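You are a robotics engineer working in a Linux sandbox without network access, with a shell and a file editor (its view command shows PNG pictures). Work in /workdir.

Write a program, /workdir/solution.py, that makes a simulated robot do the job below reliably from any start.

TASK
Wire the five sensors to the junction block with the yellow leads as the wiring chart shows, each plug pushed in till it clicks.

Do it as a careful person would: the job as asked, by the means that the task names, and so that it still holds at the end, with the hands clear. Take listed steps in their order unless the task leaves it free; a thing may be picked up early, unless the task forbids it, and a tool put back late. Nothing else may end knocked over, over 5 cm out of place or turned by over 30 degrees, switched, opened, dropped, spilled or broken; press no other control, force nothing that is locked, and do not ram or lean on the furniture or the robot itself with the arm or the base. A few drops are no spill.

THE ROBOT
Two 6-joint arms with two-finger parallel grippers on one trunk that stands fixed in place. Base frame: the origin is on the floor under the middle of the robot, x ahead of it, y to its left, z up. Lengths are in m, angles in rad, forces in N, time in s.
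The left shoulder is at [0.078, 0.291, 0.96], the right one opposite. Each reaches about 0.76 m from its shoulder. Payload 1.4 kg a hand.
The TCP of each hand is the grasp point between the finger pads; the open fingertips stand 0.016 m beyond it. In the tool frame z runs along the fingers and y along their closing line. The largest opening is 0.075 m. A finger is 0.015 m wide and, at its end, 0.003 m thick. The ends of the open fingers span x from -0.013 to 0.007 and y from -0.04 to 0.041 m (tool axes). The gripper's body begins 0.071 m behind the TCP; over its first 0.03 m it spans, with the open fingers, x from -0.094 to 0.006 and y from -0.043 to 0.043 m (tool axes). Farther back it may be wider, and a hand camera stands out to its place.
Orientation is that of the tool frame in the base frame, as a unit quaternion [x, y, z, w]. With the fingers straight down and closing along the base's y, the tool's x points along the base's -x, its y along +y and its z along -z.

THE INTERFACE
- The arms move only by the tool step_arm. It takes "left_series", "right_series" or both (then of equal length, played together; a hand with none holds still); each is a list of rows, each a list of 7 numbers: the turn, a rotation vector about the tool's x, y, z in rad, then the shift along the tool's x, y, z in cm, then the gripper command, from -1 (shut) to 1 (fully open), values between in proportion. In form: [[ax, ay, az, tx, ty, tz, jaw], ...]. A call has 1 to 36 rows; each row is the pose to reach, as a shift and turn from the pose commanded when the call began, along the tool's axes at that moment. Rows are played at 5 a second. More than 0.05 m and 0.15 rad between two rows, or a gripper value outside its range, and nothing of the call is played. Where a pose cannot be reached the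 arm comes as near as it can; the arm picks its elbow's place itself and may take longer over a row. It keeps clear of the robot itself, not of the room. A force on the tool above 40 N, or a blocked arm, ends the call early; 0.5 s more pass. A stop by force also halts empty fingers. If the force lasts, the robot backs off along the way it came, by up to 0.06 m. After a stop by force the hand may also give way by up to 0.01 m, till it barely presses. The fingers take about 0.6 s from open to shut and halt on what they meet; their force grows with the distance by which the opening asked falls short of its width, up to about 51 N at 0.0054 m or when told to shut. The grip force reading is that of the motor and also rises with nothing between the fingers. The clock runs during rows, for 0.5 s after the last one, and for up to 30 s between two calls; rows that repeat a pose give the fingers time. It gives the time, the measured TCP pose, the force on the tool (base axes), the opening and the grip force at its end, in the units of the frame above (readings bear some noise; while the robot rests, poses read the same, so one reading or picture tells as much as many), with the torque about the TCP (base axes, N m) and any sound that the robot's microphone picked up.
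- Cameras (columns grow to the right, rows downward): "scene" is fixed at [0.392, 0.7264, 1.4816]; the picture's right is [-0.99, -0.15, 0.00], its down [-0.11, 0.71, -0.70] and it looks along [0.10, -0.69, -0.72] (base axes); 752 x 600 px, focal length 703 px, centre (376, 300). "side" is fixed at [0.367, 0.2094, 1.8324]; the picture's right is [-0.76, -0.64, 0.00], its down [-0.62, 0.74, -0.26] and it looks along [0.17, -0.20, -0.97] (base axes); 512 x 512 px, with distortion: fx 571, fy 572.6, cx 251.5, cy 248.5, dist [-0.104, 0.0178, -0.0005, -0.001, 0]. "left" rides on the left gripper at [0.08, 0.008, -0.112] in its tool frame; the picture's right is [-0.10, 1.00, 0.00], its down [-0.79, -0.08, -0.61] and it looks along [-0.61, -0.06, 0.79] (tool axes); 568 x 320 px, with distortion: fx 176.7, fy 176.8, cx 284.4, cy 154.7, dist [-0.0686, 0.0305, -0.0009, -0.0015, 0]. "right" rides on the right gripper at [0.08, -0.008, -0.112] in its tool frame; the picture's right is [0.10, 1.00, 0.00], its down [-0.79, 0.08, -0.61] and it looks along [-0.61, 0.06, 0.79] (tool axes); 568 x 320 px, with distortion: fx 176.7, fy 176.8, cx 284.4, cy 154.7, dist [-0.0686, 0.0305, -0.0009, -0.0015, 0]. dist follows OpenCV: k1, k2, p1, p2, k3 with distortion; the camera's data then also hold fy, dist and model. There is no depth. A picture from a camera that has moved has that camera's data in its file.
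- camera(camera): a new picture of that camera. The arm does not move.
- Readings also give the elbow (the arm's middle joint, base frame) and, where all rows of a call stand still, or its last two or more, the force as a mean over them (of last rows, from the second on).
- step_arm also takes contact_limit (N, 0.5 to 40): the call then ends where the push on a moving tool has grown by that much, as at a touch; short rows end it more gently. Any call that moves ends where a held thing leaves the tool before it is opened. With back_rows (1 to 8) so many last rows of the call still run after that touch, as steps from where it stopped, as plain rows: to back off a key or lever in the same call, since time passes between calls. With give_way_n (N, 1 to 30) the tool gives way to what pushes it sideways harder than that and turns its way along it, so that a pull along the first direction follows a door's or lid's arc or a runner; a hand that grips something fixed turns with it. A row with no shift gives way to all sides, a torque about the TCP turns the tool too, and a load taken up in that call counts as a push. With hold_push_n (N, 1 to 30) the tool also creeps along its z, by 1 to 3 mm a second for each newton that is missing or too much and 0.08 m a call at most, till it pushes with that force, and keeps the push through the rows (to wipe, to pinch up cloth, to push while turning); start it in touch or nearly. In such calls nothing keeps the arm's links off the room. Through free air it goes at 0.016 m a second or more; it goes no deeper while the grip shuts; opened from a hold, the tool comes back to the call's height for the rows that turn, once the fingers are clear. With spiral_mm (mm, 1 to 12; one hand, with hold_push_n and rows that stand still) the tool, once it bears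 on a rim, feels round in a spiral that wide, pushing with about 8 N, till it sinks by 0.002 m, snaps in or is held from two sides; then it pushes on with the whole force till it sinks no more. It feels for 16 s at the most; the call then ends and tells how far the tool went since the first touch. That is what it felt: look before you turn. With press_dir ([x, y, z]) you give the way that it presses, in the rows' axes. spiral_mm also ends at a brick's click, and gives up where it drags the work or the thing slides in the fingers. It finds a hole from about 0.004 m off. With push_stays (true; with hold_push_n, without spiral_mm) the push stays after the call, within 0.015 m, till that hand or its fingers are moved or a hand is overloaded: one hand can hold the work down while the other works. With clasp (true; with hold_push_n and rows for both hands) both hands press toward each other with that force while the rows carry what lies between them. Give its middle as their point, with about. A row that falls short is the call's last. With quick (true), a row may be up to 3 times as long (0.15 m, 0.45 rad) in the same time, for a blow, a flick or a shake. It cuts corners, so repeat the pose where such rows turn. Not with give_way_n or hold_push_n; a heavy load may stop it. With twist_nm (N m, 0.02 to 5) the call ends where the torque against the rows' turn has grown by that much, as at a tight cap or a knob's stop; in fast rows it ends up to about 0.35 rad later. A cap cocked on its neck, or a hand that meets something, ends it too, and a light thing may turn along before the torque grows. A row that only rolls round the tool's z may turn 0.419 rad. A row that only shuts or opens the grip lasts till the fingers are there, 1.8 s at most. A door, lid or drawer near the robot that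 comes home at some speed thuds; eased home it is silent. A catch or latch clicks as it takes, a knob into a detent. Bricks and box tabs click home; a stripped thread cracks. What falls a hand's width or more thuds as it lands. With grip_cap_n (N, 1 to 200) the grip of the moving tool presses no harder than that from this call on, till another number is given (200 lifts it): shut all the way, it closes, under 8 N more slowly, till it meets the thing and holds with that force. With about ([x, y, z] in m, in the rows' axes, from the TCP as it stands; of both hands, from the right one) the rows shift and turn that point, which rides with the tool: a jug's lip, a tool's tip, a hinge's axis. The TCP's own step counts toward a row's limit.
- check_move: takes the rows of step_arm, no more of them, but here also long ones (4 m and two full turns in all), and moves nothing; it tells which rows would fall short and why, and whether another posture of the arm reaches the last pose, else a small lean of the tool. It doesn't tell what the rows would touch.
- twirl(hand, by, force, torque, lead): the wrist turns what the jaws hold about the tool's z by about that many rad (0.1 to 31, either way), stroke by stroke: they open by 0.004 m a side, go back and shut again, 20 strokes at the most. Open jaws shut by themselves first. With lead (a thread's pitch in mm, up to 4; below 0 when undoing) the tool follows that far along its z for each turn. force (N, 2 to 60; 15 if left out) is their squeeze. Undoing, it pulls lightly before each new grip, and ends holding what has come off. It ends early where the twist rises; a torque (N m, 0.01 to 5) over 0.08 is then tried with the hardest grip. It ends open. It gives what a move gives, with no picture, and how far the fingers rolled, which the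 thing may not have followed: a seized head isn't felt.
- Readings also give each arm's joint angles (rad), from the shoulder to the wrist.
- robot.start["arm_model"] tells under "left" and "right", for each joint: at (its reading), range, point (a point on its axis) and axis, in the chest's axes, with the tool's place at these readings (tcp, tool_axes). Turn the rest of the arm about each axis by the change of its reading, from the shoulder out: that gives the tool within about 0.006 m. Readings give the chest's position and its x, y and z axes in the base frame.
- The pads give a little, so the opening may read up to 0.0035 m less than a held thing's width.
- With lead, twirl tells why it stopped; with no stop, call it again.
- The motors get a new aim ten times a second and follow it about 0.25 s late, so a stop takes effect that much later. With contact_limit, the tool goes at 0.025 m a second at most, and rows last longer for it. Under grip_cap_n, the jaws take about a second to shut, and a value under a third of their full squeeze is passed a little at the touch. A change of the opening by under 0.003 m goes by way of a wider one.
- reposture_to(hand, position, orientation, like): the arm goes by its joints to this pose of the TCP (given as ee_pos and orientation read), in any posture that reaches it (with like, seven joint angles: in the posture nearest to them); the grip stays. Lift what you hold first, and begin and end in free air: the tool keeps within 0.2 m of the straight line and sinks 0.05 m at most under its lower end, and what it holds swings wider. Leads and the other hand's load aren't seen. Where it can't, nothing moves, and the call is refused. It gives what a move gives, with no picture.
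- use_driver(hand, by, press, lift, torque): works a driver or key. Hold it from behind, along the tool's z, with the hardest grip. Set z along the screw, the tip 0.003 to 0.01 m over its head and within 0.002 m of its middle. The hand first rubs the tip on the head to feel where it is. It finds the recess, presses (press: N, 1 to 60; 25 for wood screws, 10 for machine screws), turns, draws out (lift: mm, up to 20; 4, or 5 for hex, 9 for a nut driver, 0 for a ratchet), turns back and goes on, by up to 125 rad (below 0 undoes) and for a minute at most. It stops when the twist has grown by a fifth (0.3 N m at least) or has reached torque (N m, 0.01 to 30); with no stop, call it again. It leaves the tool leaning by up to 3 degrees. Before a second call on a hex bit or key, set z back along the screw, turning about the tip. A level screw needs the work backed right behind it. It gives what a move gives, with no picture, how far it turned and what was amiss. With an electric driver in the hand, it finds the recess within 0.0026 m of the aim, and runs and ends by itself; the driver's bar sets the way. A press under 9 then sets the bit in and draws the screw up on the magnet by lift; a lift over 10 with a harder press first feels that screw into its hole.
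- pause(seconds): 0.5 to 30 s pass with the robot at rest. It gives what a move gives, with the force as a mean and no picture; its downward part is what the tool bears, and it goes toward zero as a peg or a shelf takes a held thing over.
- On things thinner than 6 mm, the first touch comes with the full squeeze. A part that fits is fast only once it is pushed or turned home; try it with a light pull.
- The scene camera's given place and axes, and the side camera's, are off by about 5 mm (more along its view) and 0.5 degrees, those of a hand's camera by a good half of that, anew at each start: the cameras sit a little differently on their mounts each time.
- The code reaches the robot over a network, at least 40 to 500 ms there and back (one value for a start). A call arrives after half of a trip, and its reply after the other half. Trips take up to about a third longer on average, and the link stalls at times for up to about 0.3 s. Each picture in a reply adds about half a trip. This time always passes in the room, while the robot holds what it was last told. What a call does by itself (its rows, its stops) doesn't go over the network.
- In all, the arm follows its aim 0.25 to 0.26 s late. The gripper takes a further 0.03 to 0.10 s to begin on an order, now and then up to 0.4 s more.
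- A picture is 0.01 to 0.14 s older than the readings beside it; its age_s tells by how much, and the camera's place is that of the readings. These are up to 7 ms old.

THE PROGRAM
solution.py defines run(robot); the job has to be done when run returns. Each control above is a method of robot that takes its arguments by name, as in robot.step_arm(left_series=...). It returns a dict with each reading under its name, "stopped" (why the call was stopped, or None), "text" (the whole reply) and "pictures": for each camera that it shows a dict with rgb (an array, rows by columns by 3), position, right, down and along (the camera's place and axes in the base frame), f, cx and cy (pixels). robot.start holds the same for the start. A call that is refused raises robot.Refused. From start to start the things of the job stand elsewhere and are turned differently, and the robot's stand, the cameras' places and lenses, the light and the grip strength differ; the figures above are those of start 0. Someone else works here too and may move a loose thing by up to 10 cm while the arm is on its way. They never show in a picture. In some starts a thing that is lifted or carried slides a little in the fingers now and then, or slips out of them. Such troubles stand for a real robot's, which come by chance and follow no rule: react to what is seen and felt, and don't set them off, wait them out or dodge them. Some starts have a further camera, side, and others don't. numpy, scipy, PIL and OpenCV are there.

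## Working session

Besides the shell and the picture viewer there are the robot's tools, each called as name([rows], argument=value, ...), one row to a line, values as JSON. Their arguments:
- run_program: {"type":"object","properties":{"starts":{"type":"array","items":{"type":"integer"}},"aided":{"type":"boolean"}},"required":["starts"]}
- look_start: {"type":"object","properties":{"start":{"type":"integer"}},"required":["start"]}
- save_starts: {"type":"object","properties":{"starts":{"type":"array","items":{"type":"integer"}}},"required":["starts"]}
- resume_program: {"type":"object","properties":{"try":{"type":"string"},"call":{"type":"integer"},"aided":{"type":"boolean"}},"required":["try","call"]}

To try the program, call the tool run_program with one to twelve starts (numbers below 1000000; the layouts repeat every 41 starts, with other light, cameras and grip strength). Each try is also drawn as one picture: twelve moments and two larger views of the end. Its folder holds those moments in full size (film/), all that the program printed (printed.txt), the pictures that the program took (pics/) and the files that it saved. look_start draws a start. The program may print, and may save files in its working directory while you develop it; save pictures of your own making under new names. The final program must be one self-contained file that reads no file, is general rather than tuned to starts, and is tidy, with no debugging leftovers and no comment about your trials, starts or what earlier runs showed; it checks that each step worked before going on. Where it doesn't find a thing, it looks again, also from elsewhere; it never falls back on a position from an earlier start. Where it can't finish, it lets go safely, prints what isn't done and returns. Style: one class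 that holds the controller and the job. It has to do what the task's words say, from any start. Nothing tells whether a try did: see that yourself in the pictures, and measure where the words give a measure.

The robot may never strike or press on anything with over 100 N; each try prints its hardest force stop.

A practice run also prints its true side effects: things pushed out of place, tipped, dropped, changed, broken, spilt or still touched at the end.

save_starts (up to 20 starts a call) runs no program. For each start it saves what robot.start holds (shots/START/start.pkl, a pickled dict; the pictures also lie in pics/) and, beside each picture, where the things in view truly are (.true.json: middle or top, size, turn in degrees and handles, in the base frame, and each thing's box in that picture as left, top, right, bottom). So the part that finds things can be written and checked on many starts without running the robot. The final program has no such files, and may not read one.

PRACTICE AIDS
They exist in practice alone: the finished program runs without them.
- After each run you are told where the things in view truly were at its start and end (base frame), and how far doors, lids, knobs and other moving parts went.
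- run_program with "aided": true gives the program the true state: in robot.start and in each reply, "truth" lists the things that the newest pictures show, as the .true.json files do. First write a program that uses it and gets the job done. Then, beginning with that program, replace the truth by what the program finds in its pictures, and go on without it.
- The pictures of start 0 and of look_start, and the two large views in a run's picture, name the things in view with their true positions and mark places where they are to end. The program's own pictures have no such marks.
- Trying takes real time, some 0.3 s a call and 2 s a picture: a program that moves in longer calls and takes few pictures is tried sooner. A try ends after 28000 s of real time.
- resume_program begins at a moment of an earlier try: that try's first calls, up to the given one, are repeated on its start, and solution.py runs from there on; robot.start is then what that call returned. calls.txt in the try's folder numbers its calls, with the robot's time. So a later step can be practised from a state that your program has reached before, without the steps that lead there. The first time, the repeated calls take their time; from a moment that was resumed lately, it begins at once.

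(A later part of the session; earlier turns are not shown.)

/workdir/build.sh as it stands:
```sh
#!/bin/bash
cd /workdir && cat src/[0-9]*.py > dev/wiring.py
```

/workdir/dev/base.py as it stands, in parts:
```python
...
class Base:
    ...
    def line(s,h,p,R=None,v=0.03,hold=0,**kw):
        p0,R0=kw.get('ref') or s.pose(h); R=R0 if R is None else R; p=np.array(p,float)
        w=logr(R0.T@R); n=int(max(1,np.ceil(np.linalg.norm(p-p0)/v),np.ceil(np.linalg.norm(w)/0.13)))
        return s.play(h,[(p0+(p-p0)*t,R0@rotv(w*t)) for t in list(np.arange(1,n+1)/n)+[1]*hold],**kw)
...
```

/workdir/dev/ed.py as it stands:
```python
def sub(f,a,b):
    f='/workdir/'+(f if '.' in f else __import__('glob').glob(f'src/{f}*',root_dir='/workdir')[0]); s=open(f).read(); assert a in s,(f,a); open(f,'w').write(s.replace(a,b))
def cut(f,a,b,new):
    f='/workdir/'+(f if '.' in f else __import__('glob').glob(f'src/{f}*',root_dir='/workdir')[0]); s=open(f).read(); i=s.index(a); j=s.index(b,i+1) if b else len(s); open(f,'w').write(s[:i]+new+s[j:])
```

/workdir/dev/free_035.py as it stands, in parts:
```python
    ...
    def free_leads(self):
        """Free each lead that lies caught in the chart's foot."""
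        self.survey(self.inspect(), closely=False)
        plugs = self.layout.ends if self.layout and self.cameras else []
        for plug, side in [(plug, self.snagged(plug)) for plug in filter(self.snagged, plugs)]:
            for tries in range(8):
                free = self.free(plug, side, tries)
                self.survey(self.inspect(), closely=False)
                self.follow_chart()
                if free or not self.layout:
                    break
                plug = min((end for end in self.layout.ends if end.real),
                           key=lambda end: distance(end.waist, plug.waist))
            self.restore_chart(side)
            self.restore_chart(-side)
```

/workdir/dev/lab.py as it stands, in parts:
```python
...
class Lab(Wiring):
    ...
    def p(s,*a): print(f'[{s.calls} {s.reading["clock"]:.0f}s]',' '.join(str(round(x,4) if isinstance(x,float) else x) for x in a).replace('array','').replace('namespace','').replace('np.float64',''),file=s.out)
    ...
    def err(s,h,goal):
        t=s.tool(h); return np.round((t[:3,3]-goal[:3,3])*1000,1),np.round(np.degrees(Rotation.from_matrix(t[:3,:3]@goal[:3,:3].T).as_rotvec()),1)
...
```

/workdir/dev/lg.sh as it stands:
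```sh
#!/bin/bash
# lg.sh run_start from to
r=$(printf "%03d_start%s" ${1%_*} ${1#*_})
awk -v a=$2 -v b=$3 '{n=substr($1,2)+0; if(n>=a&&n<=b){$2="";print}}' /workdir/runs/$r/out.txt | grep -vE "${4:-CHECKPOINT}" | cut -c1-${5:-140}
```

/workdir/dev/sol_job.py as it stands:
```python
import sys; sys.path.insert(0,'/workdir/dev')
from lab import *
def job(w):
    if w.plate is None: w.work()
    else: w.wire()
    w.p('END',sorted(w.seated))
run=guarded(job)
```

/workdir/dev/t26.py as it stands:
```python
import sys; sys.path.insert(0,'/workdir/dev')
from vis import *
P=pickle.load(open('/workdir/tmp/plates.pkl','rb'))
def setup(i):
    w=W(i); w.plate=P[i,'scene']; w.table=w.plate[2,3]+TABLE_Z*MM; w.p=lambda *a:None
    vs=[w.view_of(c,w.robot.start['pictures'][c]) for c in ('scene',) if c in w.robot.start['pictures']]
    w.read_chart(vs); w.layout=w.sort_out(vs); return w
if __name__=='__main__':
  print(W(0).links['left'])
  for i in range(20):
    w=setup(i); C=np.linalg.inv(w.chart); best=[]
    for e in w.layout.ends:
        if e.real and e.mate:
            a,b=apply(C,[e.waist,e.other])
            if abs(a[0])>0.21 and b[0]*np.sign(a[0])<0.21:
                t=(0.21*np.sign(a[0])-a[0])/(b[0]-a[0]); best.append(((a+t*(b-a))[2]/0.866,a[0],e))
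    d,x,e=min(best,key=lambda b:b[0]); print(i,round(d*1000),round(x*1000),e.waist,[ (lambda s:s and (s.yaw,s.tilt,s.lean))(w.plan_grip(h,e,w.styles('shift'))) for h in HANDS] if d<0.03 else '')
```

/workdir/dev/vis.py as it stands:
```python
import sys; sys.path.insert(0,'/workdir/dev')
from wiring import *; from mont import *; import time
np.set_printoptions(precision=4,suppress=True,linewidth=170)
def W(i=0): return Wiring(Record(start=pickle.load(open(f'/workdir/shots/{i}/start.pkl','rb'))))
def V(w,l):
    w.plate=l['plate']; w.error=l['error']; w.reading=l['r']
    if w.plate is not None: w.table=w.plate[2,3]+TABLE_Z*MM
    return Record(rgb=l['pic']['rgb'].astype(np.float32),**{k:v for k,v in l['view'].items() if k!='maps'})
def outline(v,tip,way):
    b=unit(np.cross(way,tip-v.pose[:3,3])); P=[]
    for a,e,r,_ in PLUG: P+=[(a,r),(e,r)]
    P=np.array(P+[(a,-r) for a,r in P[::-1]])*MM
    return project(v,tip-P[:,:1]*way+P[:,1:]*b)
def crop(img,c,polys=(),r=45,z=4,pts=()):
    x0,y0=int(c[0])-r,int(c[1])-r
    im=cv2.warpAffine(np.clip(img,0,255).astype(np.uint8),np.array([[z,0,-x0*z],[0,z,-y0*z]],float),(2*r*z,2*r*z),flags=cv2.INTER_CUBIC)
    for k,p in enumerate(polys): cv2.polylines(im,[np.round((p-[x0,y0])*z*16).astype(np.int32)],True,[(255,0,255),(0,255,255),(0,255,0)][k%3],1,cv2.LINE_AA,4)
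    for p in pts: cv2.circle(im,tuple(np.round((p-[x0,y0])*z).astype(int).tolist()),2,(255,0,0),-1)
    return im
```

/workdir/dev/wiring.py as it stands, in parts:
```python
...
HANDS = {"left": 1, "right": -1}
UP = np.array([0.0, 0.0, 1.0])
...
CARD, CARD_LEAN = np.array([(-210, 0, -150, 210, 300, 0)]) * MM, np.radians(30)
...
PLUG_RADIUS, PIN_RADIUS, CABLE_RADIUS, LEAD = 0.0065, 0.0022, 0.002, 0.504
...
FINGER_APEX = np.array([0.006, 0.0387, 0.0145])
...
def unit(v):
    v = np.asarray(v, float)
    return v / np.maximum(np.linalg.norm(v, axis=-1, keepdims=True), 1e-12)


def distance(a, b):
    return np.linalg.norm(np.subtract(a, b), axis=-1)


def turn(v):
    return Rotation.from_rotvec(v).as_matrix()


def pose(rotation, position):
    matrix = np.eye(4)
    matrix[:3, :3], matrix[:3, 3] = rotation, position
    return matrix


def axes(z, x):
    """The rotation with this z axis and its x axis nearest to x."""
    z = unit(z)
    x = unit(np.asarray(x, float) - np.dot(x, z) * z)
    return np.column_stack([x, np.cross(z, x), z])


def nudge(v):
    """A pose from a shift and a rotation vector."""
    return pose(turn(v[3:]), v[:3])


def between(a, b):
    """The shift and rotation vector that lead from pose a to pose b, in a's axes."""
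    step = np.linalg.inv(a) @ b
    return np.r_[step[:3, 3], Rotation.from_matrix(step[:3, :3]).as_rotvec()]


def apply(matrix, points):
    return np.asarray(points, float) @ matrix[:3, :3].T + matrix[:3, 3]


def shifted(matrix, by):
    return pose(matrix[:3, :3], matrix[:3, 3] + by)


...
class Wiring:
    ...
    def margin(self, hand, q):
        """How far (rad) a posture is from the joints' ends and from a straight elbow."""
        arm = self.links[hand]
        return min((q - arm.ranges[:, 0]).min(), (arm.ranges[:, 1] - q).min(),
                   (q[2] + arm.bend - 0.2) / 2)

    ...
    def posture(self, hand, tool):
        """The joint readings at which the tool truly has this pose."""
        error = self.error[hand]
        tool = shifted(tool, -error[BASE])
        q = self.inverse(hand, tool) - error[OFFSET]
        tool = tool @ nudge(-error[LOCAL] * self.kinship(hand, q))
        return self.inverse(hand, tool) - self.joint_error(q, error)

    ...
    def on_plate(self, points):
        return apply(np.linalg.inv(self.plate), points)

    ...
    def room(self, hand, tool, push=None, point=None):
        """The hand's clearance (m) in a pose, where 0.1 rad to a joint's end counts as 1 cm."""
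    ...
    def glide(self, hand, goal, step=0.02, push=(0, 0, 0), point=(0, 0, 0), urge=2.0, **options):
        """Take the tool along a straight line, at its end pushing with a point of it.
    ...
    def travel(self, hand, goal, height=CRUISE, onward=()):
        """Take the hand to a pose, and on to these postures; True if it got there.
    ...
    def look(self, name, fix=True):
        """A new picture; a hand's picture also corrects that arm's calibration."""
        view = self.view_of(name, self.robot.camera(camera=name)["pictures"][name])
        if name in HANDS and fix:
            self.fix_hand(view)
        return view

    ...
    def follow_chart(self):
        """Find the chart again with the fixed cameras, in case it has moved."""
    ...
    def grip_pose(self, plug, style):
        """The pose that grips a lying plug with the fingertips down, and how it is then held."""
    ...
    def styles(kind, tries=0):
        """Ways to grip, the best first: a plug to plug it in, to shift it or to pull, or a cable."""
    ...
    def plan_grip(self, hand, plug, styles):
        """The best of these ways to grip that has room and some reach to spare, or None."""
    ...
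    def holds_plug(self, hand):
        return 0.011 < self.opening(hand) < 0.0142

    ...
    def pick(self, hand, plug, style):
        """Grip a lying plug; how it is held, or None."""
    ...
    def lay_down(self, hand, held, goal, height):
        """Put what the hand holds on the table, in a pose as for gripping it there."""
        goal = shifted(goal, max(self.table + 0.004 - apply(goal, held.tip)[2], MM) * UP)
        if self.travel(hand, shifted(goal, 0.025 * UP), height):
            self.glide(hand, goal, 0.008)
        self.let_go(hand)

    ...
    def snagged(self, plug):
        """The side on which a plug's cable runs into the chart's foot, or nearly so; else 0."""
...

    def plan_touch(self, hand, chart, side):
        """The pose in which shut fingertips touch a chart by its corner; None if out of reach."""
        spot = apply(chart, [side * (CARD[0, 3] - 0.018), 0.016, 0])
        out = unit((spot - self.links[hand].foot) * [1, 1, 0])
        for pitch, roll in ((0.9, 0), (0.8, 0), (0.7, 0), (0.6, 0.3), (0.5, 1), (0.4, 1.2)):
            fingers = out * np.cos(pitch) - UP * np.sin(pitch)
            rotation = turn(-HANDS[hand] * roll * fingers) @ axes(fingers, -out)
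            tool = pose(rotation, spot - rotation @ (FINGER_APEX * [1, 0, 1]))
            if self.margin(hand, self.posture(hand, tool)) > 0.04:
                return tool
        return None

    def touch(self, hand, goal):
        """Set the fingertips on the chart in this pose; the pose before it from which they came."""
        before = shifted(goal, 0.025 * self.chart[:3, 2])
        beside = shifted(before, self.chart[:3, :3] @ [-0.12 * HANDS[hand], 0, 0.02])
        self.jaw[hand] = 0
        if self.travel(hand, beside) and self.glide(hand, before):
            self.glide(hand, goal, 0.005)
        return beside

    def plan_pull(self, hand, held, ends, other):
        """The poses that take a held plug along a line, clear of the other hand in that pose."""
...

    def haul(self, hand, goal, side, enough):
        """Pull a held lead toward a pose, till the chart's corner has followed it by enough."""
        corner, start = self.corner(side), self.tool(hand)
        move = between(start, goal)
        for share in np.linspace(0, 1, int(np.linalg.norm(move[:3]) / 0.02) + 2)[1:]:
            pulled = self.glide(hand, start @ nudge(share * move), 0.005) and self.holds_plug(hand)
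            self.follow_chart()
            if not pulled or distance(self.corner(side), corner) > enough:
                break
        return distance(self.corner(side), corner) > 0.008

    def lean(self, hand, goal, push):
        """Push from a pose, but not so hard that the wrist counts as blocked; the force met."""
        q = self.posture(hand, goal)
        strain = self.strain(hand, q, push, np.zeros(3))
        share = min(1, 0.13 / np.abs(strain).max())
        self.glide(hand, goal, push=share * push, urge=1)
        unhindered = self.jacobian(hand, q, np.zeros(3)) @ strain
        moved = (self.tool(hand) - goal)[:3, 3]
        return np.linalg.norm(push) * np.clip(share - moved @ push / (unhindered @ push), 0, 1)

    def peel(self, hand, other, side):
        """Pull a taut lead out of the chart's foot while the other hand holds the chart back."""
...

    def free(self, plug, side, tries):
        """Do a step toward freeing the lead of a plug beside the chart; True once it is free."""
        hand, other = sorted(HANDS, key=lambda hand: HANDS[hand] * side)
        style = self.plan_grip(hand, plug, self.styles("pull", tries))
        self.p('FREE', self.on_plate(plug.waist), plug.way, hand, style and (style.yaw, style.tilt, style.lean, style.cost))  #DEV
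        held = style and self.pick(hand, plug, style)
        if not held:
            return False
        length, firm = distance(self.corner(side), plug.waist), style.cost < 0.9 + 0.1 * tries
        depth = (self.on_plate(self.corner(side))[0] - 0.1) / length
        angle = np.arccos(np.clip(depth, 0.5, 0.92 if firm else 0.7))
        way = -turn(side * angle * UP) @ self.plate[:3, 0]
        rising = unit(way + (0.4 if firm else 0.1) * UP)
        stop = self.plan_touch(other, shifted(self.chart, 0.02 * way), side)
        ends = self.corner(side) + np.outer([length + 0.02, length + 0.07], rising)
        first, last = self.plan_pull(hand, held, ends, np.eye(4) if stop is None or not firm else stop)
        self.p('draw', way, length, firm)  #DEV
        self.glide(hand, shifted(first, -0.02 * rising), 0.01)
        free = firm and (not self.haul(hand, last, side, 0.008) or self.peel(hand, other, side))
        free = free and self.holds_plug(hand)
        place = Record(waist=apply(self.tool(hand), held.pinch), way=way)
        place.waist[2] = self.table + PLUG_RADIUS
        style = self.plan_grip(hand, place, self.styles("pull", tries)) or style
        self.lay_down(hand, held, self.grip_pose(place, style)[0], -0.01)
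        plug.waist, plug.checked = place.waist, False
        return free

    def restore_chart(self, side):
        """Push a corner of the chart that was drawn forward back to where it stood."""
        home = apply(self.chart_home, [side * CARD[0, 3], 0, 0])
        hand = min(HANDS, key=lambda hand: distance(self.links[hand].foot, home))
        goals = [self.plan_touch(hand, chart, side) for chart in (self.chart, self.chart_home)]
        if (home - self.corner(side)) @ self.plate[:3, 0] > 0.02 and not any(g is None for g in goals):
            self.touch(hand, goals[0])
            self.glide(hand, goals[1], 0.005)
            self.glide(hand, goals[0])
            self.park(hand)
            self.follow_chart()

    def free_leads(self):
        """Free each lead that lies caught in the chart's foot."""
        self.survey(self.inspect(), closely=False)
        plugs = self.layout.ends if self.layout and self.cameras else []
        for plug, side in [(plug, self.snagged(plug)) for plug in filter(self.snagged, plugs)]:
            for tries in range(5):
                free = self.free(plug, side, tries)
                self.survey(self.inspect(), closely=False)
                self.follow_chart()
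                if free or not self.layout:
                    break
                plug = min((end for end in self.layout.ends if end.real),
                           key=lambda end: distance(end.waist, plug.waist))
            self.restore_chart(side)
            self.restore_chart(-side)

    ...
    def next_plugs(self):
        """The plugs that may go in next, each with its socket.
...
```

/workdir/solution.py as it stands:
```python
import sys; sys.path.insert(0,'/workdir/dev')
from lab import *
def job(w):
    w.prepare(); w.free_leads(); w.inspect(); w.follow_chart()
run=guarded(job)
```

```bash
cd /workdir; for s in 4 45 127 15 56 138; do echo == $s; dev/lg.sh 49_$s 26 300 "CHECKPOINT|survey|follow|look|peel|plan pull|chart|fit" 105 | sed 's/0\.\([0-9][0-9][0-9]\)[0-9]*/.\1/g; s/  */ /g; s/ -.025\]//'; done
```

```text
== 4
[27 FREE [ .284 -.175 [-.005 -1. 0. ] right ((-0.25), -0.8, (0.38), (1.7411059388817844))
[34 landed [ 1.7 0.7 -2. ] [ 0.5 -0.6 0.2] [0.3 0.1 1.5]
[35 pushed [ 0. 1.1 -2. ] [ 0.1 -0.2 -0. ]
[37 gentle .014 [-1.7 -0. -3.2] [-0.1 0.4 0.1]
[39 shut .013 48.7 [-1.7 0. -3.1] [-0.2 0.5 0.1]
[40 draw [-.697 -.716 0. ] .098 False
[49 FREE [ .265 -.172 [-.282 -.959 0. ] right ((0.0), -0.55, (0.38), (1.12))
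[57 landed [ 0.7 1.1 -2.1] [-0. -0.3 0.1] [-5.6 -1.8 1.5]
[58 pushed [ 0.9 -0.8 -2.5] [ 0.2 -0. -0.3]
[60 gentle .012 [-1.4 -1.3 -4.1] [ 0.2 0.6 -0.1]
[62 shut .012 52.7 [-1.6 -0.9 -4.2] [ 0.2 0.6 -0.1]
[63 draw [-.697 -.716 0. ] .100 False
[72 FREE [ .264 -.171 [-.287 -.957 0. ] right ((0.0), -0.55, (0.38), (1.12))
[80 high [3.7 2.3 4.4] [ 0.2 -0.8 0.1]
[83 landed [-1. 0.1 -2.7] [-0.1 0.3 -0. ] [-2.7 -1.7 1.7]
[84 pushed [-3.5 -1.6 -4.1] [-0.3 0.8 0.1]
[86 gentle .013 [-2.9 -2.2 -3.7] [-0.3 0.7 0. ]
[88 shut .012 52.8 [-3. -2.2 -3.7] [-0.3 0.7 0. ]
[89 draw [-.697 -.716 0. ] .097 False
[98 FREE [ .250 -.169 [-.349 -.936 0. ] right ((0.0), -0.55, (0.26), (.940
[109 landed [ 1.5 0.5 -4. ] [ 0.1 -0.3 0. ] [-6.8 -2. 2.4]
[110 pushed [ 1.1 1. -2.9] [ 0.1 -0.3 0.1]
[112 gentle .013 [-4.5 -0.6 -3.8] [-0.3 0.9 0.1]
[114 shut .012 52.1 [-4.6 -0.3 -3.9] [-0.3 0.9 0.1]
[115 draw [-.918 -.395 0. ] .096 True
[219 FREE [ .126 -.146 [-.965 -.259 0. ] right ((0.0), -0.3, (0.0), (0.3))
[226 landed [-0.4 -1.1 -2.1] [-0.1 0.1 -0. ] [-0.6 -0.2 4.6]
[227 gentle .013 [ 0.4 -1.4 -2. ] [-0. -0. 0.1]
[228 shut .012 53.2 [ 0.3 -0.8 -2. ] [-0.1 -0. 0.2]
[229 draw [-.918 -.395 0. ] .134 True
== 45
[27 FREE [ .284 -.182 [ .036 -.999 0. ] right ((-0.25), -0.8, (0.38), (1.74110593888178
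[35 landed [ 3.4 1.1 -3.5] [ 0.4 -0.9 -0. ] [2.4 0.7 1.2]
[36 pushed [ 2.2 0.3 -4.2] [ 0.1 -0.8 0.1]
[38 gentle .015 [ 0. 0.4 -6.2] [-0. -0.3 0.1]
[40 shut .013 32.7 [-0.3 -0.2 -6.1] [ 0. -0.3 0.3]
[41 draw [-.695 -.719 0. ] .103 False
[50 FREE [ .244 -.172 [-.437 -.899 0. ] right ((0.0), -0.8, (0.0), (0.8))
[59 landed [ 2.1 0.6 -8.1] [ 0.3 -0.5 0. ] [-3.5 -0.7 1.2]
[60 gentle .014 [ 0.8 1.5 -8.2] [ 0.4 -0.2 0.3]
[61 shut .013 32.0 [ 0. 1.2 -8.1] [ 0.4 -0. 0.3]
[62 draw [-.917 -.398 0. ] .095 True
[166 FREE [ .154 -.148 [-.977 -.209 0. ] right ((0.0), -0.3, (-0.13), (.495))
[173 landed [ 3.1 1.4 -2.7] [ 0.1 -0.8 -0.2] [7.4 2.9 1.7]
[174 gentle .013 [ 2.8 0.3 -3.1] [ 0.1 -0.8 -0. ]
[175 shut .012 32.1 [ 2.9 0. -3.1] [ 0.1 -0.8 -0. ]
[176 draw [-.917 -.398 0. ] 0.17 True
== 127
[28 FREE [ .283 -.181 [-.004 -1. 0. ] right ((-0.25), -0.55, (0.38), (1.4911059388817844))
[37 FREE [ .285 -.178 [-.000 -1. 0. ] right ((-0.25), -0.55, (0.38), (1.4911059388817844)
[46 FREE [ .292 -.178 [-.005 -1. 0. ] right ((-0.25), -0.8, (0.38), (1.7411059388817844))
[55 landed [3.2 0.3 2.3] [ 0.1 -0.5 -0.1] [-1.8 -0.8 1.3]
[56 pushed [-1.8 0.5 -2.5] [-0.1 0.4 0.1]
[58 gentle .013 [-1.7 -0.9 -3.5] [-0.4 0.4 -0.1]
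[60 shut .012 53.1 [-1.5 -0.8 -3.3] [-0.4 0.3 -0. ]
[61 draw [-.698 -.716 0. ] .100 False
[72 FREE [ .252 -.174 [-.346 -.937 0. ] right ((0.0), -0.55, (0.26), (.940
[80 landed [ 1.1 1.2 -5.2] [ 0.1 -0.3 -0. ] [-6. -2. 1.4]
[81 pushed [ 1.9 -1.1 -4.5] [ 0.2 -0.4 -0. ]
[83 gentle .013 [-3.3 -2.2 -5.9] [-0.2 0.9 0.1]
[85 shut .012 53.0 [-4.2 -2. -4.8] [-0.3 1.2 0.1]
[86 draw [-.919 -.394 0. ] .097 True
[211 >> step_arm stopped in row 3 (left hand): the force on the tool passed its limit at 40 N (the readi
[224 FREE [ .150 -.141 [-.989 -.144 0. ] right ((0.0), -0.3, (0.0), (0.3))
[232 landed [-0.8 0.7 -4. ] [ 0.1 0.1 -0.1] [1.5 0.7 5.1]
[233 gentle .013 [ 1.5 0.9 -4.3] [-0.1 -0.4 -0.1]
[234 shut .012 47.8 [ 1.7 0.9 -4.2] [-0.1 -0.4 -0.1]
[235 draw [-.919 -.394 0. ] .141 True
== 15
[28 FREE [ .318 .218 [.092 .995 0. ] left ((0.75), -0.8, (-0.38), (2.3924581400350013))
[37 landed [ 2.2 1.4 -1.6] [-0.1 -0.5 0.1] [-0.8 0.4 1.5]
[43 high [5.4 0.3 9. ] [ 0. -1.2 -0.1]
[46 landed [ 0.6 -0.3 2.2] [-0.2 -0.1 0.1] [-10.5 1.1 2.6]
[47 pushed [ 0.4 -0.2 0.8] [ 0. -0.1 -0. ]
[49 gentle .008 [ 3.3 -1.6 3.1] [-0.1 -0.8 -0.4]
[51 shut .008 0.0 [ 3.3 -1.6 3. ] [-0.1 -0.8 -0.4]
[59 FREE [ .326 .216 [.072 .997 0. ] left ((0.75), -0.8, (-0.38), (2.3924581400350013))
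[68 high [ 3.9 -0. 5.3] [-0. -1. 0.2]
[71 landed [2.4 0.1 3.9] [-0.1 -0.5 0.1] [-6.7 0.3 1.3]
[75 landed [3.1 1.7 0.8] [-0.1 -0.7 0.1] [-11.3 -0.5 1.9]
[76 pushed [ 1.9 -0.9 -0.3] [-0. -0.5 -0. ]
[78 gentle .007 [2.1 1.6 1.6] [ 0.5 -0.6 0.2]
[80 shut .007 2.3 [2.1 1.6 1.7] [ 0.5 -0.6 0.2]
[88 FREE [ .338 .213 [.198 .980 0. ] left ((1.0), -0.8, (-0.38), (2.6322064772118448))
[96 landed [0.9 0.5 0.5] [-0. 0.1 -0. ] [-6.6 0.7 2.1]
[101 high [ 3.6 -0. 7.1] [-0.4 -0.9 -0. ]
[104 landed [ 1.6 -0.9 6.2] [-0.2 -0.4 -0.2] [-5.8 0.8 2. ]
[105 pushed [ 1.8 -1.7 1.5] [-0.4 -0.8 -0.2]
[107 gentle .006 [ 3.2 -3.8 3.1] [-0.6 -1.4 -0.7]
[109 shut .006 1.1 [ 3.2 -3.8 3.1] [-0.4 -1.3 -0.6]
[117 FREE [ .335 .214 [.232 .972 0. ] left ((1.0), -0.8, (-0.38), (2.6322064772118448))
[126 landed [ 0.9 1. -2. ] [ 0. -0.2 0.3] [-4.6 0.7 2.5]
[132 high [ 3.4 -1.7 3.4] [-0.1 -1.1 -0.1]
[135 landed [ 2.7 -1.5 3.9] [-0.1 -0.7 -0. ] [ 5.3 -0.3 0.2]
[136 pushed [1.8 1.2 2.3] [-0. -0.6 0.3]
[138 gentle .007 [2.2 0.6 4.2] [-0.1 -0.6 0.1]
[140 shut .007 0.0 [2.2 0.6 4.2] [-0.1 -0.6 0.1]
[148 FREE [ .348 .212 [.184 .982 0. ] left None
== 56
[28 FREE [ .317 .216 [.090 .995 0. ] left ((0.5), -0.8, (-0.38), (2.0891383079063046))
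[39 landed [ 1.6 -0.1 -1.4] [-0.1 -0.5 -0. ] [0.8 0.2 0.3]
[43 landed [ 0.7 1.6 -0.3] [ 0. -0.1 0.1] [-0.6 0.5 0.7]
[44 pushed [-0.9 -0.9 -1.6] [-0.1 0.1 0.1]
[46 gentle .014 [-1.4 -1. -1.5] [-0.2 -0. 0. ]
[48 shut .012 36.4 [-0.8 -1.6 0.6] [-0.1 -0.2 -0.1]
[49 draw [-.699 .715 0. ] .151 False
[60 FREE [ .176 .174 [-.776 .630 0. ] left ((0.0), -0.3, (0.0), (0.3))
[68 landed [-0.1 0.7 -4.2] [ 0.3 -0. 0.1] [ 1.5 -0.3 6.7]
[69 gentle .013 [-0.1 -0.1 -4.4] [-0.2 0.1 -0.2]
[70 shut .012 36.9 [-0.3 -0.1 -4.5] [-0.2 0.2 -0.3]
[71 draw [-.919 .393 0. ] .146 True
== 138
[27 FREE [ .318 .214 [.109 .994 0. ] left ((0.75), -0.8, (-0.38), (2.3924581400350013))
[34 landed [-0.9 -1.4 0.3] [-0. 0.1 0. ] [ 0. -0.6 2.5]
[39 landed [ 1.9 0.4 -2.1] [-0.2 -0.4 0.2] [-0.1 0.6 2.8]
[40 pushed [ 1.1 -2. -2.1] [-0.1 -0.3 -0. ]
[42 gentle .014 [ 1.8 -2.5 -1. ] [-0.2 -0.9 -0.2]
[44 shut .011 35.9 [ 2.4 -2.1 -0.3] [-0.2 -1. -0.4]
[45 >> step_arm stopped in row 3 (left hand): the held thing left the tool; the commanded pose is now th
[47 draw [-.698 .715 0. ] .151 False
[56 FREE [ .222 .145 [-.013 .999 0. ] left ((0.0), 0, (-0.38), (.570))
[64 landed [-0.7 0.6 -2. ] [ 0. 0.2 -0. ] [-3.4 -0.9 4.2]
[65 pushed [-0.9 -0.1 -2.4] [ 0. 0.2 -0. ]
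[67 gentle .013 [-1.8 0. -3.7] [-0.1 0.4 0.2]
[69 shut .013 36.2 [-1.7 0. -3.7] [-0.1 0.4 0.2]
[70 draw [-.919 .394 0. ] .109 True
```

```bash
cd /workdir; dev/lg.sh 49_127 86 226 "CHECKPOINT|survey|look|chart|fit" 125 | awk '/follow/{f=$0; sub(/.*follow/,"",f); next} {print $0, f}' | sed 's/0\.\([0-9][0-9][0-9]\)[0-9]*/.\1/g; s/  */ /g' | cut -c1-130; for s in 4 45 56; do grep peel runs/049_start$s/out.txt | awk '{printf "%.1f/%.0f ", $5, 1000*$6}'; echo; done
```

```text
[86 plan pull [-0.4 -0.6 -0.6 .035 .046] 
[86 draw [-.919 -.394 0. ] .097 True 
[97 peel 2 1.4829 .000 [-0.4 -1.3 3.4] [ 0.4 -0.4 -0.2] .012 [.016 .011] [-21. -8. -81.] 0.75
[101 peel 3.4829 2.9869 .000 [ 0.8 -0.4 2.4] [ 3.1 0.7 -2.5] .012 [.027 .019] [-20. -9. -75.] 0.75
[105 peel 4.9869 4.1805 .001 [0.8 0.3 2.4] [ 1.6 1.3 -1.2] .012 [.039 .028] [-20. -9. -75.] 0.75
[109 peel 6.1805 6.1805 .001 [1.2 0.7 2.1] [ 5.3 3.5 -3.6] .012 [.049 .034] [-20. -9. -74.] 0.75
[113 peel 8.1805 7.9554 .001 [3.6 0.7 1.9] [ 1.3 2.1 -4.1] .012 [.065 .046] [-18. -9. -70.] 0.75
[117 peel 9.9554 9.2208 .002 [3.4 1.9 2.2] [ 8. 4.2 -4.1] .012 [.079 .056] [-19. -9. -70.] 0.75
[121 peel 11.2208 9.8914 .003 [4.5 8.4 1. ] [ 6.6 3.3 -4.6] .012 [.089 .063] [-17. -9. -68.] 0.74
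[125 peel 11.8914 1.771 .004 [ 3.6 9.6 -0.4] [ 8. 4.4 -4.4] .012 [.094 .067] [-17. -9. -69.] 0.74
[129 peel 12.7712 11.3881 .006 [ 4. 10. -0.1] [ 9.4 4.9 -7.3] .012 [.101 .072] [-17. -9. -69.] 0.74
[133 peel 13.3881 12.0294 .007 [ 4.3 10.3 -0.2] [ 8.3 4.5 -7.2] .012 [.106 .075] [-17. -9. -69.] 0.74
[137 peel 14.0294 13.6075 .007 [ 4.2 10.5 -0.3] [ 8.5 5.5 -5.7] .012 [.111 .079] [-18. -9. -68.] 0.74
[141 peel 15.6075 14.0196 .009 [ 4.1 11.2 -0.6] [11. 5.3 -7.1] .012 [.124 .088] [-17. -9. -70.] 0.74
[145 peel 16 15.3704 .009 [ 3.9 11.1 -1.1] [ 9.9 5.7 -7.1] .012 [.127 .090] [-18. -9. -69.] 0.74
[149 peel 16 13.9914 .011 [ 4.2 11.1 -0.3] [10.3 5.9 -5.6] .012 [.127 .090] [-18. -9. -71.] 0.74
[153 peel 15.9914 13.3747 .014 [ 5.2 14.4 -1.6] [ 7.2 4.6 -6.6] .012 [.127 .090] [-16. -9. -71.] 0.74
[157 peel 15.3747 13.2599 .016 [ 5.6 14.1 -0.5] [ 9.4 5.9 -6. ] .012 [.122 .087] [-16. -9. -69.] 0.74
[161 peel 15.2599 11.0441 .020 [ 7.2 18.6 -0.7] [ 8.8 4.7 -5.6] .012 [.121 .086] [-14. -8. -69.] 0.74
[165 peel 13.0441 12.2905 .020 [ 6.8 17.5 -0.2] [ 8.9 5.7 -5.5] .012 [.104 .073] [-15. -8. -71.] 0.74
[169 peel 14.2905 11.8748 .023 [ 6.2 17.7 -1.4] [11.3 7. -7.6] .012 [.114 .081] [-15. -8. -73.] 0.74
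[173 peel 13.8748 12.5106 .024 [ 6.1 17.6 -1.4] [ 8. 3.8 -6.3] .012 [.110 .078] [-15. -8. -72.] 0.74
[177 peel 14.5106 11.008 .027 [ 6.7 18.3 -1.9] [ 6.6 3.9 -4.3] .012 [.115 .082] [-14. -8. -71.] 0.74
[181 peel 13.008 1.896 .029 [ 6.8 17.9 -0.8] [ 8. 4.3 -5.7] .012 [.103 .073] [-14. -8. -71.] 0.74
[185 peel 12.8969 1.572 .031 [ 6.7 17.8 -1. ] [11.9 4.4 -6.3] .012 [.102 .073] [-14. -8. -70.] 0.74
[189 peel 12.5725 11.3736 .032 [ 6.6 17.6 -1.2] [10.7 4.3 -5.5] .012 [.100 .071] [-14. -8. -70.] 0.74
[193 peel 13.3736 11.9408 .034 [ 6.5 17.4 -1.3] [ 9.8 6.3 -6.8] .012 [.106 .076 ] [-15. -9. -72.] 0.74
[197 peel 13.9408 13.4279 .034 [ 6.3 17.5 -1.7] [ 8.4 5.2 -6.8] .012 [.111 .079] [-14. -9. -74.] 0.74
[201 peel 15.4279 13.3148 .036 [ 6.3 16.5 -1.1] [10. 6.5 -7.6] .012 [.123 .087] [-14. -11. -74.] 0.74
[205 peel 15.3148 13.8516 .038 [ 5.2 15.2 -1.1] [ 9.4 6. -8.1] .012 [.122 .087] [-15. -13. -75.] 0.74
[209 peel 15.8516 15.2665 .038 [ 4.9 15. -1.2] [ 8. 5.4 -8.5] .012 [.126 .090] [-15. -13. -75.] 0.74
[211 >> step_arm stopped in row 3 (left hand): the force on the tool passed its limit at 40 N (the readings are from after t [-15.
[224 FREE [ .150 -.141 -.025] [-.989 -.144 0. ] right ((0.0), -0.3, (0.0), (0.3)) [ 6. 6. -46.] 0.77
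1.3/1 2.9/1 4.9/1 5.8/2 7.4/2 8.2/4 8.6/5 8.9/6 8.0/9 9.2/10 9.5/12 10.5/12 9.1/16 8.8/18 7.3/21 7.1/23 8.1/24 7.9/26 8.5/27 5.1/32 1.1/38 1.3/39 1.6/41 1.1/43 1.7/44 0.8/47 0.3/50 1.4/50 1.2/52 
1.7/0 3.3/1 5.0/1 6.1/2 8.1/2 9.6/2 10.4/4 11.8/4 12.8/5 13.1/7 14.2/8 15.1/9 14.8/10 14.7/12 14.9/13 14.3/15 13.8/17 12.6/20 13.1/22 13.1/24 13.1/26 13.5/28 13.3/30 14.1/32 15.0/33 15.4/33 14.4/35 15.5/36 15.6/36 
1.4/2 2.7/3 4.2/4 5.0/7 5.4/11 5.5/16 5.8/20 6.2/23 2.1/38 0.0/48 0.3/52 0.7/56 0.3/62 
```

```bash
cd /workdir; cat dev/hv.py | head -20; python dev/hv.py 4 70 right '49_127:[96,97,208,209]' '49_45:[72,73,74,75,155,156,157,158]' ; python -c "
import cv2; print(cv2.imread('tmp/m.png').shape)"
```

```text
import sys; sys.path.insert(0,'/workdir/dev')
from vis import *
# hv.py cols radius hand run[:sel]  fixed-camera crops about a hand
ims=[]
for r in sys.argv[4:]:
    r,_,sel=r.partition(':'); L=[l for l in load(r) if l['cam'] not in HANDS]; w=W(0)
    if sel: L=[L[i] for i in eval(sel)]
    for l in L:
        v=V(w,l); c=project(v,apply(l['tool'][sys.argv[3]],[0,0,-0.04]))
        ims.append(lab(crop(v.rgb,c,r=int(sys.argv[2]),z=2),r+' '+l['tag']))
mont(ims,int(sys.argv[1]))
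(520, 1950, 3)Traceback (most recent call last):
  File "/workdir/dev/hv.py", line 7, in <module>
    if sel: L=[L[i] for i in eval(sel)]
               ~^^^
IndexError: list index out of range
```

View /workdir/tmp/m.png

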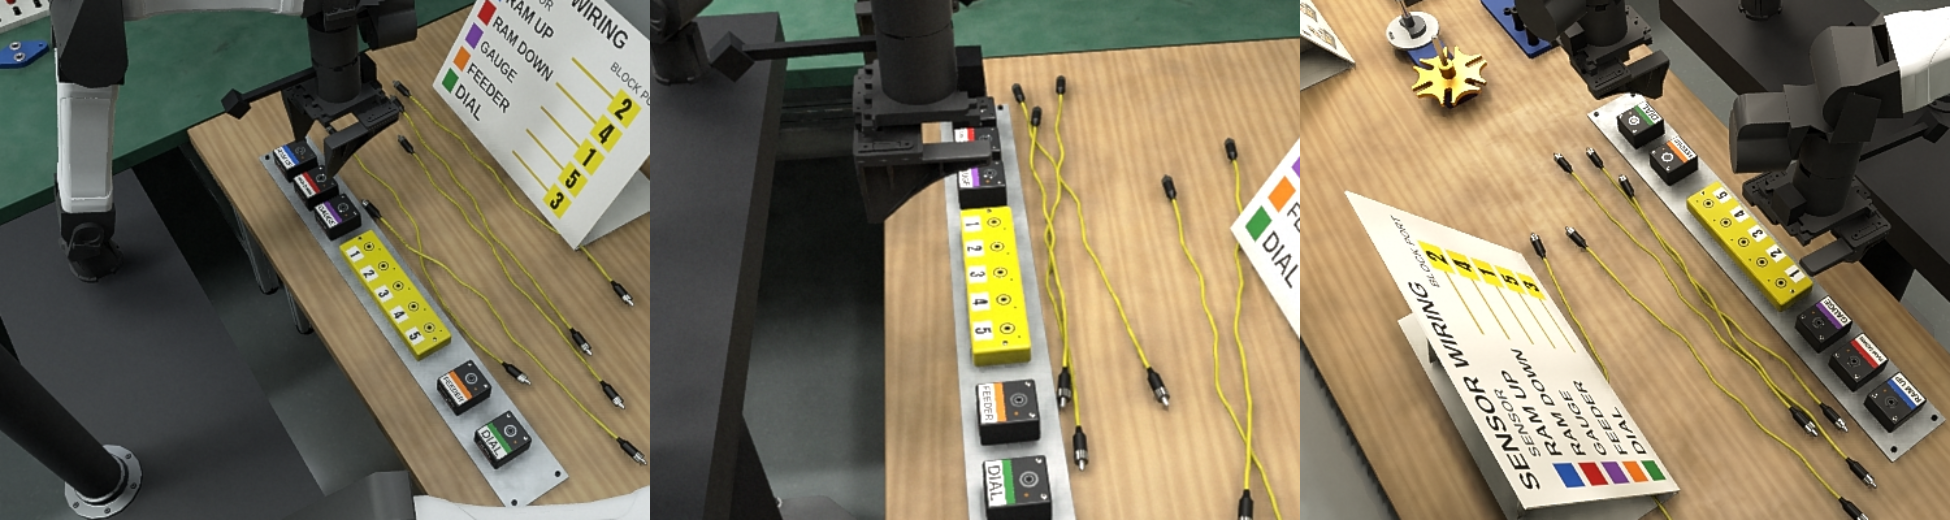

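```bash
cd /workdir; sed -i "s/if sel: L=\[L\[i\] for i in eval(sel)\]/if sel: L=[l for l in L if int(l['tag'].split()[0]) in eval(sel)]/" dev/hv.py; rm tmp/m.png; python dev/hv.py 4 85 right '49_127:[96,97,208,209]' '49_45:[72,73,156,157,158]' ; grep -A2 "passed its limit" runs/049_start127/out.txt | cut -c1-420; sed -n '209,216p' runs/049_start127/calls.txt | cut -c1-150
```

```text
[211 273s]    >> step_arm stopped in row 3 (left hand): the force on the tool passed its limit at 40 N (the readings are from after the stop); the commanded pose is now the measured one
[220 298s] CHECKPOINT None
[222 298s] survey 2 sure  3s
209 270.2 s camera
210 272.7 s step_arm
211 273.9 s step_arm
212 274.7 s reposture_to
213 275.6 s reposture_to
214 282.8 s step_arm
215 285.9 s step_arm
216 287.5 s step_arm
```

View /workdir/tmp/m.png

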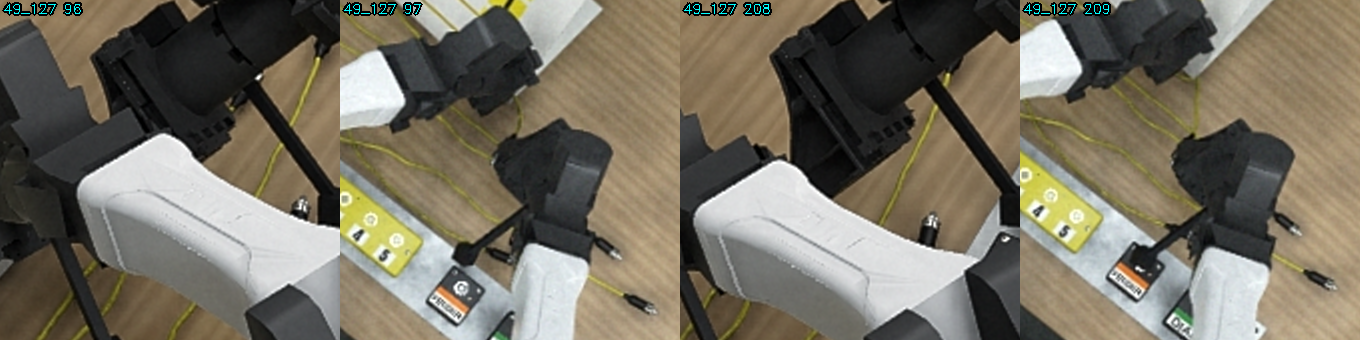

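```bash
cd /workdir; cat dev/tv.py | head -30; python dev/tv.py scene 3 '49_127:[221]' 49_127:end 49_45:end 49_4:end 49_56:end 49_15:end
```

```text
import sys; sys.path.insert(0,'/workdir/dev')
from vis import *
# tv.py cam cols run:calls  top-down montage of fixed-camera pictures
ims=[]
for r in sys.argv[3:]:
    r,_,sel=r.partition(':'); L=[l for l in load(r) if l['cam']==sys.argv[1] and l['plate'] is not None]; w=W(0)
    if not L: L=[l for l in load(r) if l['cam']=='scene' and l['plate'] is not None]
    if sel=='end': L=L[-1:]
    elif sel: sel=eval(sel); L=[l for l in L if int(l['tag'].split()[0]) in sel]
    for l in L:
        v=V(w,l); g=np.stack(np.meshgrid(np.arange(0.40,-0.10,-0.002),np.arange(0.48,-0.46,-0.002),[-0.03],indexing='ij'),-1)[:,:,0]
        ims.append(lab(sample(v.rgb,project(v,apply(w.plate,g))).astype(np.uint8),r+' '+l['tag']))
mont(ims,int(sys.argv[2]))
```

View /workdir/tmp/m.png

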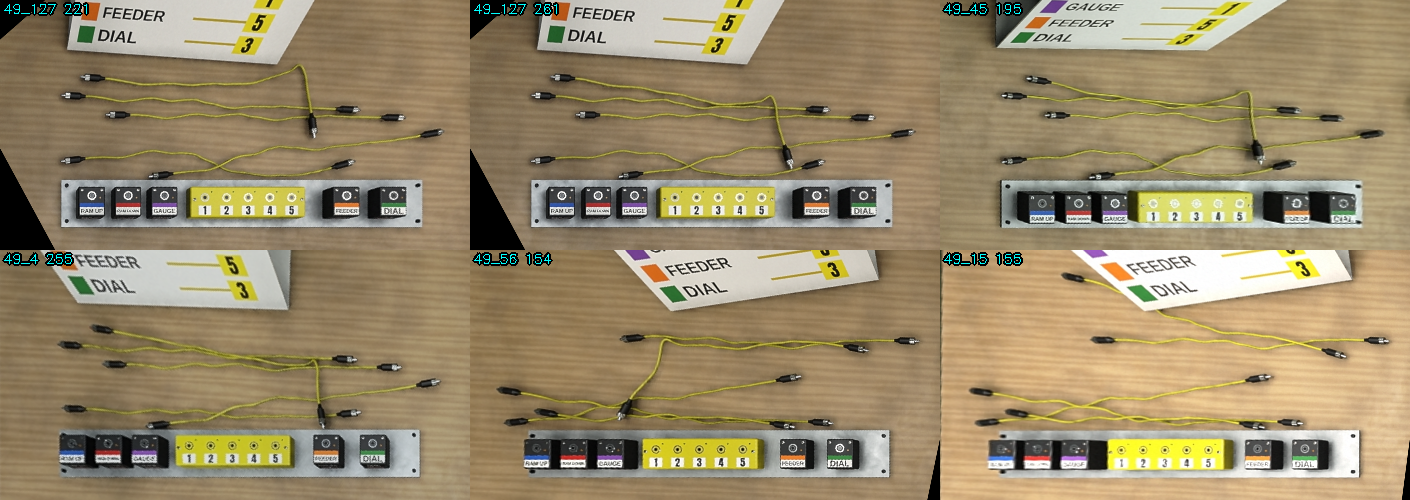

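```bash
cd /workdir; cat > tmp/e.py <<'EOF'
import sys; sys.path.insert(0,'dev')
from ed import *
cut('65','    def plan_touch(','    def touch(','''    def pointing(self, hand, spot, steepest):
        """The pose in which shut fingertips reach out to a spot; None if it is too far."""
        out = unit((spot - self.links[hand].foot) * [1, 1, 0])
        for pitch in np.arange(steepest, 0.35, -0.1):
            fingers = out * np.cos(pitch) - UP * np.sin(pitch)
            roll = np.interp(pitch, (0.4, 0.5, 0.6, 0.7), (1.2, 1, 0.3, 0))
            rotation = turn(-HANDS[hand] * roll * fingers) @ axes(fingers, -out)
            tool = pose(rotation, spot - rotation @ (FINGER_APEX * [1, 0, 1]))
            if self.margin(hand, self.posture(hand, tool)) > 0.04:
                return tool
        return None

    def plan_touch(self, hand, chart, side):
        """The pose in which shut fingertips touch a chart by its corner; None if out of reach."""
        return self.pointing(hand, apply(chart, [side * (CARD[0, 3] - 0.018), 0.016, 0]), 0.9)

''')
cut('65','    def free(','    def restore_chart(','''    def rake(self, hand, plug, side, way):
        """Sweep a plug round the chart's corner with the fingertips, till its cable runs so."""
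        centre = np.r_[self.corner(side)[:2], self.table]
        length, start = distance(plug.waist, centre), unit((plug.waist - centre) * [1, 1, 0])
        start = turn(side * 0.026 / length * UP) @ start
        tools = [self.pointing(hand, spot, 1.3)
                 for spot in centre + length * unit(np.linspace(start, way, 7))]
        self.jaw[hand] = 0
        if all(tool is not None for tool in tools) and self.travel(
                hand, shifted(tools[0], 0.04 * UP)):
            for tool in tools:
                if not self.glide(hand, tool, 0.006, push=-2 * UP):
                    break
                self.p('rake', *self.err(hand, tool), round(tool[2, 2], 2)); self.look(list(self.cameras)[-1])  #DEV
            self.glide(hand, shifted(self.tool(hand), 0.04 * UP), 0.01)

    def free(self, plug, side, tries):
        """Do a step toward freeing the lead of a plug beside the chart; True once it is free."""
        hand, other = sorted(HANDS, key=lambda hand: HANDS[hand] * side)
        length = distance(self.corner(side), plug.waist)
        depth = np.clip((self.on_plate(self.corner(side))[0] - 0.1) / length, 0.5, 0.92)
        way = -turn(side * np.arccos(depth) * UP) @ self.plate[:3, 0]
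        style = self.plan_grip(hand, plug, self.styles("pull"))
        self.p('FREE', self.on_plate(plug.waist), plug.way, hand, style and (style.yaw, style.tilt, style.lean, style.cost))  #DEV
        if not style or style.cost > 0.9 + 0.25 * tries:
            self.rake(hand, plug, side, way)
            return False
        held = self.pick(hand, plug, style)
        if not held:
            return False
        rising = unit(way + 0.4 * UP)
        stop = self.plan_touch(other, shifted(self.chart, 0.02 * way), side)
        ends = self.corner(side) + np.outer([length + 0.02, length + 0.07], rising)
        first, last = self.plan_pull(hand, held, ends, self.tool(other) if stop is None else stop)
        self.p('draw', way, length)  #DEV
        self.glide(hand, shifted(first, -0.02 * rising), 0.01)
        free = not self.haul(hand, last, side) or self.peel(hand, other, side)
        free = free and self.holds_plug(hand)
        place = Record(waist=apply(self.tool(hand), held.pinch), way=way)
        place.waist[2] = self.table + PLUG_RADIUS
        style = self.plan_grip(hand, place, self.styles("pull")) or style
        self.lay_down(hand, held, self.grip_pose(place, style)[0], -0.01)
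        plug.checked = False
        return free

''')
cut('65','    def haul(','    def lean(','''    def haul(self, hand, goal, side):
        """Pull a held lead toward a pose; True as soon as the chart's corner follows it."""
        corner, start = self.corner(side), self.tool(hand)
        move = between(start, goal)
        for share in np.linspace(0, 1, int(np.linalg.norm(move[:3]) / 0.02) + 2)[1:]:
            pulled = self.glide(hand, start @ nudge(share * move), 0.005) and self.holds_plug(hand)
            self.follow_chart()
            if distance(self.corner(side), corner) > 0.008:
                return True
            if not pulled:
                break
        return False

''')
sub('65',"for tries in range(5):","for tries in range(8):")
sub('65',"key=lambda end: distance(end.waist, plug.waist))","key=lambda end: distance(end.waist, plug.waist)\n                           + 3 * min(distance(end.other, plug.other), 0.08))")
EOF
python tmp/e.py; ./build.sh; cp dev/sol_job.py solution.py; cat > dev/t36.py <<'EOF'
import sys; sys.path.insert(0,'/workdir/dev')
from t26 import *
for i in (4,15,19):
    w=setup(i); e=[e for e in w.layout.ends if w.snagged(e)][0]
    w.travel=lambda *a,**k:True; w.look=lambda *a,**k:None; w.cameras={'scene':0}; w.err=lambda *a:()
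    w.glide=lambda h,t,*a,**k:print('  ',h,w.on_plate(t[:3,3]),round(np.arcsin(-t[2,2]),2),round(w.room(h,t),3)) or True
    w.pick=lambda *a:print('pick',a[2]); print(i); w.free(e,w.snagged(e),0)
    t=time.time(); print([(w.on_plate(p.waist),s) for p,s in w.next_plugs()],time.time()-t)
EOF
python dev/t36.py
```

```text
4
   right [ 0.3021 -0.1755 -0.0191] 0.6 0.006
   right [ 0.2837 -0.1773 -0.0181] 0.7 0.011
   right [ 0.2596 -0.1765 -0.0174] 0.8 0.011
   right [ 0.2324 -0.1677 -0.0169] 0.9 0.011
   right [ 0.2089 -0.1509 -0.0166] 1.0 0.012
   right [ 0.1922 -0.1318 -0.0166] 1.0 0.012
   right [ 0.1828 -0.1146 -0.0166] 1.0 0.012
   right [-0.1323 -0.5114  0.2337] 1.55 0.009
[(array([ 0.1327, -0.3744, -0.0255]), 0), (array([ 0.0465,  0.1612, -0.0255]), 7)] 0.012073993682861328
15
   left [ 0.3307  0.2134 -0.0191] 0.6 0.006
   left [ 0.3041  0.2201 -0.0181] 0.7 0.011
   left [ 0.2678  0.2225 -0.0169] 0.9 0.011
   left [ 0.2246  0.2117 -0.0164] 1.1 0.012
   left [ 0.1856  0.1869 -0.0163] 1.2 0.012
   left [ 0.1608  0.1573 -0.0164] 1.3 0.012
   left [ 0.1468  0.1316 -0.0164] 1.3 0.012
   left [-0.1203  0.1674  0.2517] 1.55 0.01
[(array([ 0.0504, -0.1446, -0.0255]), 0), (array([ 0.1175,  0.3897, -0.0255]), 7)] 0.01181173324584961
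19
pick namespace(yaw=np.float64(0.0), tilt=0, lean=np.float64(-0.26), back=0.028, radius=0.0065, toe=-0.0, cost=np.float64(0.39))
[(array([ 0.0776, -0.2734, -0.0255]), 0), (array([ 0.0605,  0.2678, -0.0255]), 7)] 0.01592731475830078
```

```bash
cd /workdir; sed -n '/def find_plugs/,$p' src/40_plug.py
```

```text
    def find_plugs(self, view):
        """All that looks like a plug lying on the table or the plate."""
        cell = 0.002
        grid = np.stack(np.meshgrid(np.arange(-0.14, 0.42, cell), np.arange(-0.56, 0.58, cell),
                                    [TABLE_Z * MM + PLUG_RADIUS], indexing="ij"), -1)[:, :, 0]
        flat = sample(self.lead_maps(view), project(view, apply(self.plate, grid)))
        black = flat[..., BLACK]
        spots = blur(black - cv2.morphologyEx(black, cv2.MORPH_OPEN, np.ones((17, 17))), 2)
        near_cable = cv2.dilate(blur(flat[..., CABLE], 1), np.ones((41, 41))) > 0.15
        peaks = (spots == cv2.dilate(spots, np.ones((5, 5)))) & (spots > 0.25) & near_cable
        eye, plugs = self.on_plate(view.pose[:3, 3]), []
        for place in grid[peaks][np.argsort(-spots[peaks])]:
            ray = place + np.arange(0, 0.08, 0.003)[:, None] * (eye - place) / (eye - place)[2]
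            if gap(ray, self.obstacles()).min() > 0.001 and len(plugs) < 40:
                ray = apply(self.plate, ray)
                waist = ray[2 if self.ground(ray[2]) > self.table else 0]
                plugs.append(self.fit_plug(view, waist, self.plate[:3, 1], 0.007, np.pi, 700))
        return plugs

    def trace(self, view, plugs):
        """Follow the yellow line from each plug's tail.

        Gives the cost of the best lead-long line between each two plugs, and each plug's own line.
        """
        step, bends = 0.008, np.linspace(-0.45, 0.45, 11)
        _, _, cable, valid = np.moveaxis(self.lead_maps(view), 2, 0)
        cable = cable - cv2.morphologyEx(cable, cv2.MORPH_OPEN, np.ones((15, 15)))
        toll = valid - cable + 0.35 * (1 - valid)
        tails = np.array([plug.waist - (TAIL - WAIST) * plug.way for plug in plugs])[:, :2]
        headings = np.array([np.arctan2(plug.way[1], plug.way[0]) for plug in plugs])
        costs, lines = np.full((len(plugs),) * 2, float(LEAD / step)), []
        for index, tail in enumerate(tails):
            paths, heading, cost = tail[None, None], headings[[index]] + np.pi, np.zeros(1)
            for count in range(1, round(LEAD / step) + 3):
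                heading = (heading[:, None] + bends).ravel()
                cost = (cost[:, None] + 4 * bends ** 2).ravel()
                at = (np.repeat(paths[:, -1], len(bends), 0)
                      + step * np.c_[np.cos(heading), np.sin(heading)])
                points = np.c_[at, np.full(len(at), self.table + 0.002 + 0.004 / count)]
                cost = cost + sample(toll, project(view, points[None]), 0.35)[0]
                order = np.argsort(cost)
                cells = np.round(np.c_[at / 0.002, heading / 0.2][order]) @ [1, 2e3, 4e6]
                keep = order[np.sort(np.unique(cells, return_index=True)[1])[:400]]
                at, heading, cost = at[keep], heading[keep], cost[keep]
                paths = np.hstack([paths[keep // len(bends)], at[:, None]])
                arrival = (cost[:, None] + ((at[:, None] - tails) ** 2).sum(2) / 0.005 ** 2
                           + 4 * (1 - np.cos(heading[:, None] - headings))
                           + ((count * step - LEAD) / 0.008) ** 2)
                costs[index] = np.minimum(costs[index], arrival.min(0))
                if count == 28:
                    lines.append(Record(cost=cost[0], points=np.c_[
                        paths[0], np.full(count + 1, self.table + CABLE_RADIUS)]))
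        return np.minimum(costs, costs.T), lines
```

```bash
cd /workdir; cat > tmp/e.py <<'EOF'
import sys; sys.path.insert(0,'dev')
from ed import *
sub('65',"key=lambda end: distance(end.waist, plug.waist)\n                           + 3 * min(distance(end.other, plug.other), 0.08))","key=lambda end: distance(end.line.points, self.corner(side)).min()\n                           + min(distance(end.other, plug.other), 0.04))")
EOF
python tmp/e.py; ./build.sh; cp dev/sol_job.py solution.py
```

```text
(no output)
```

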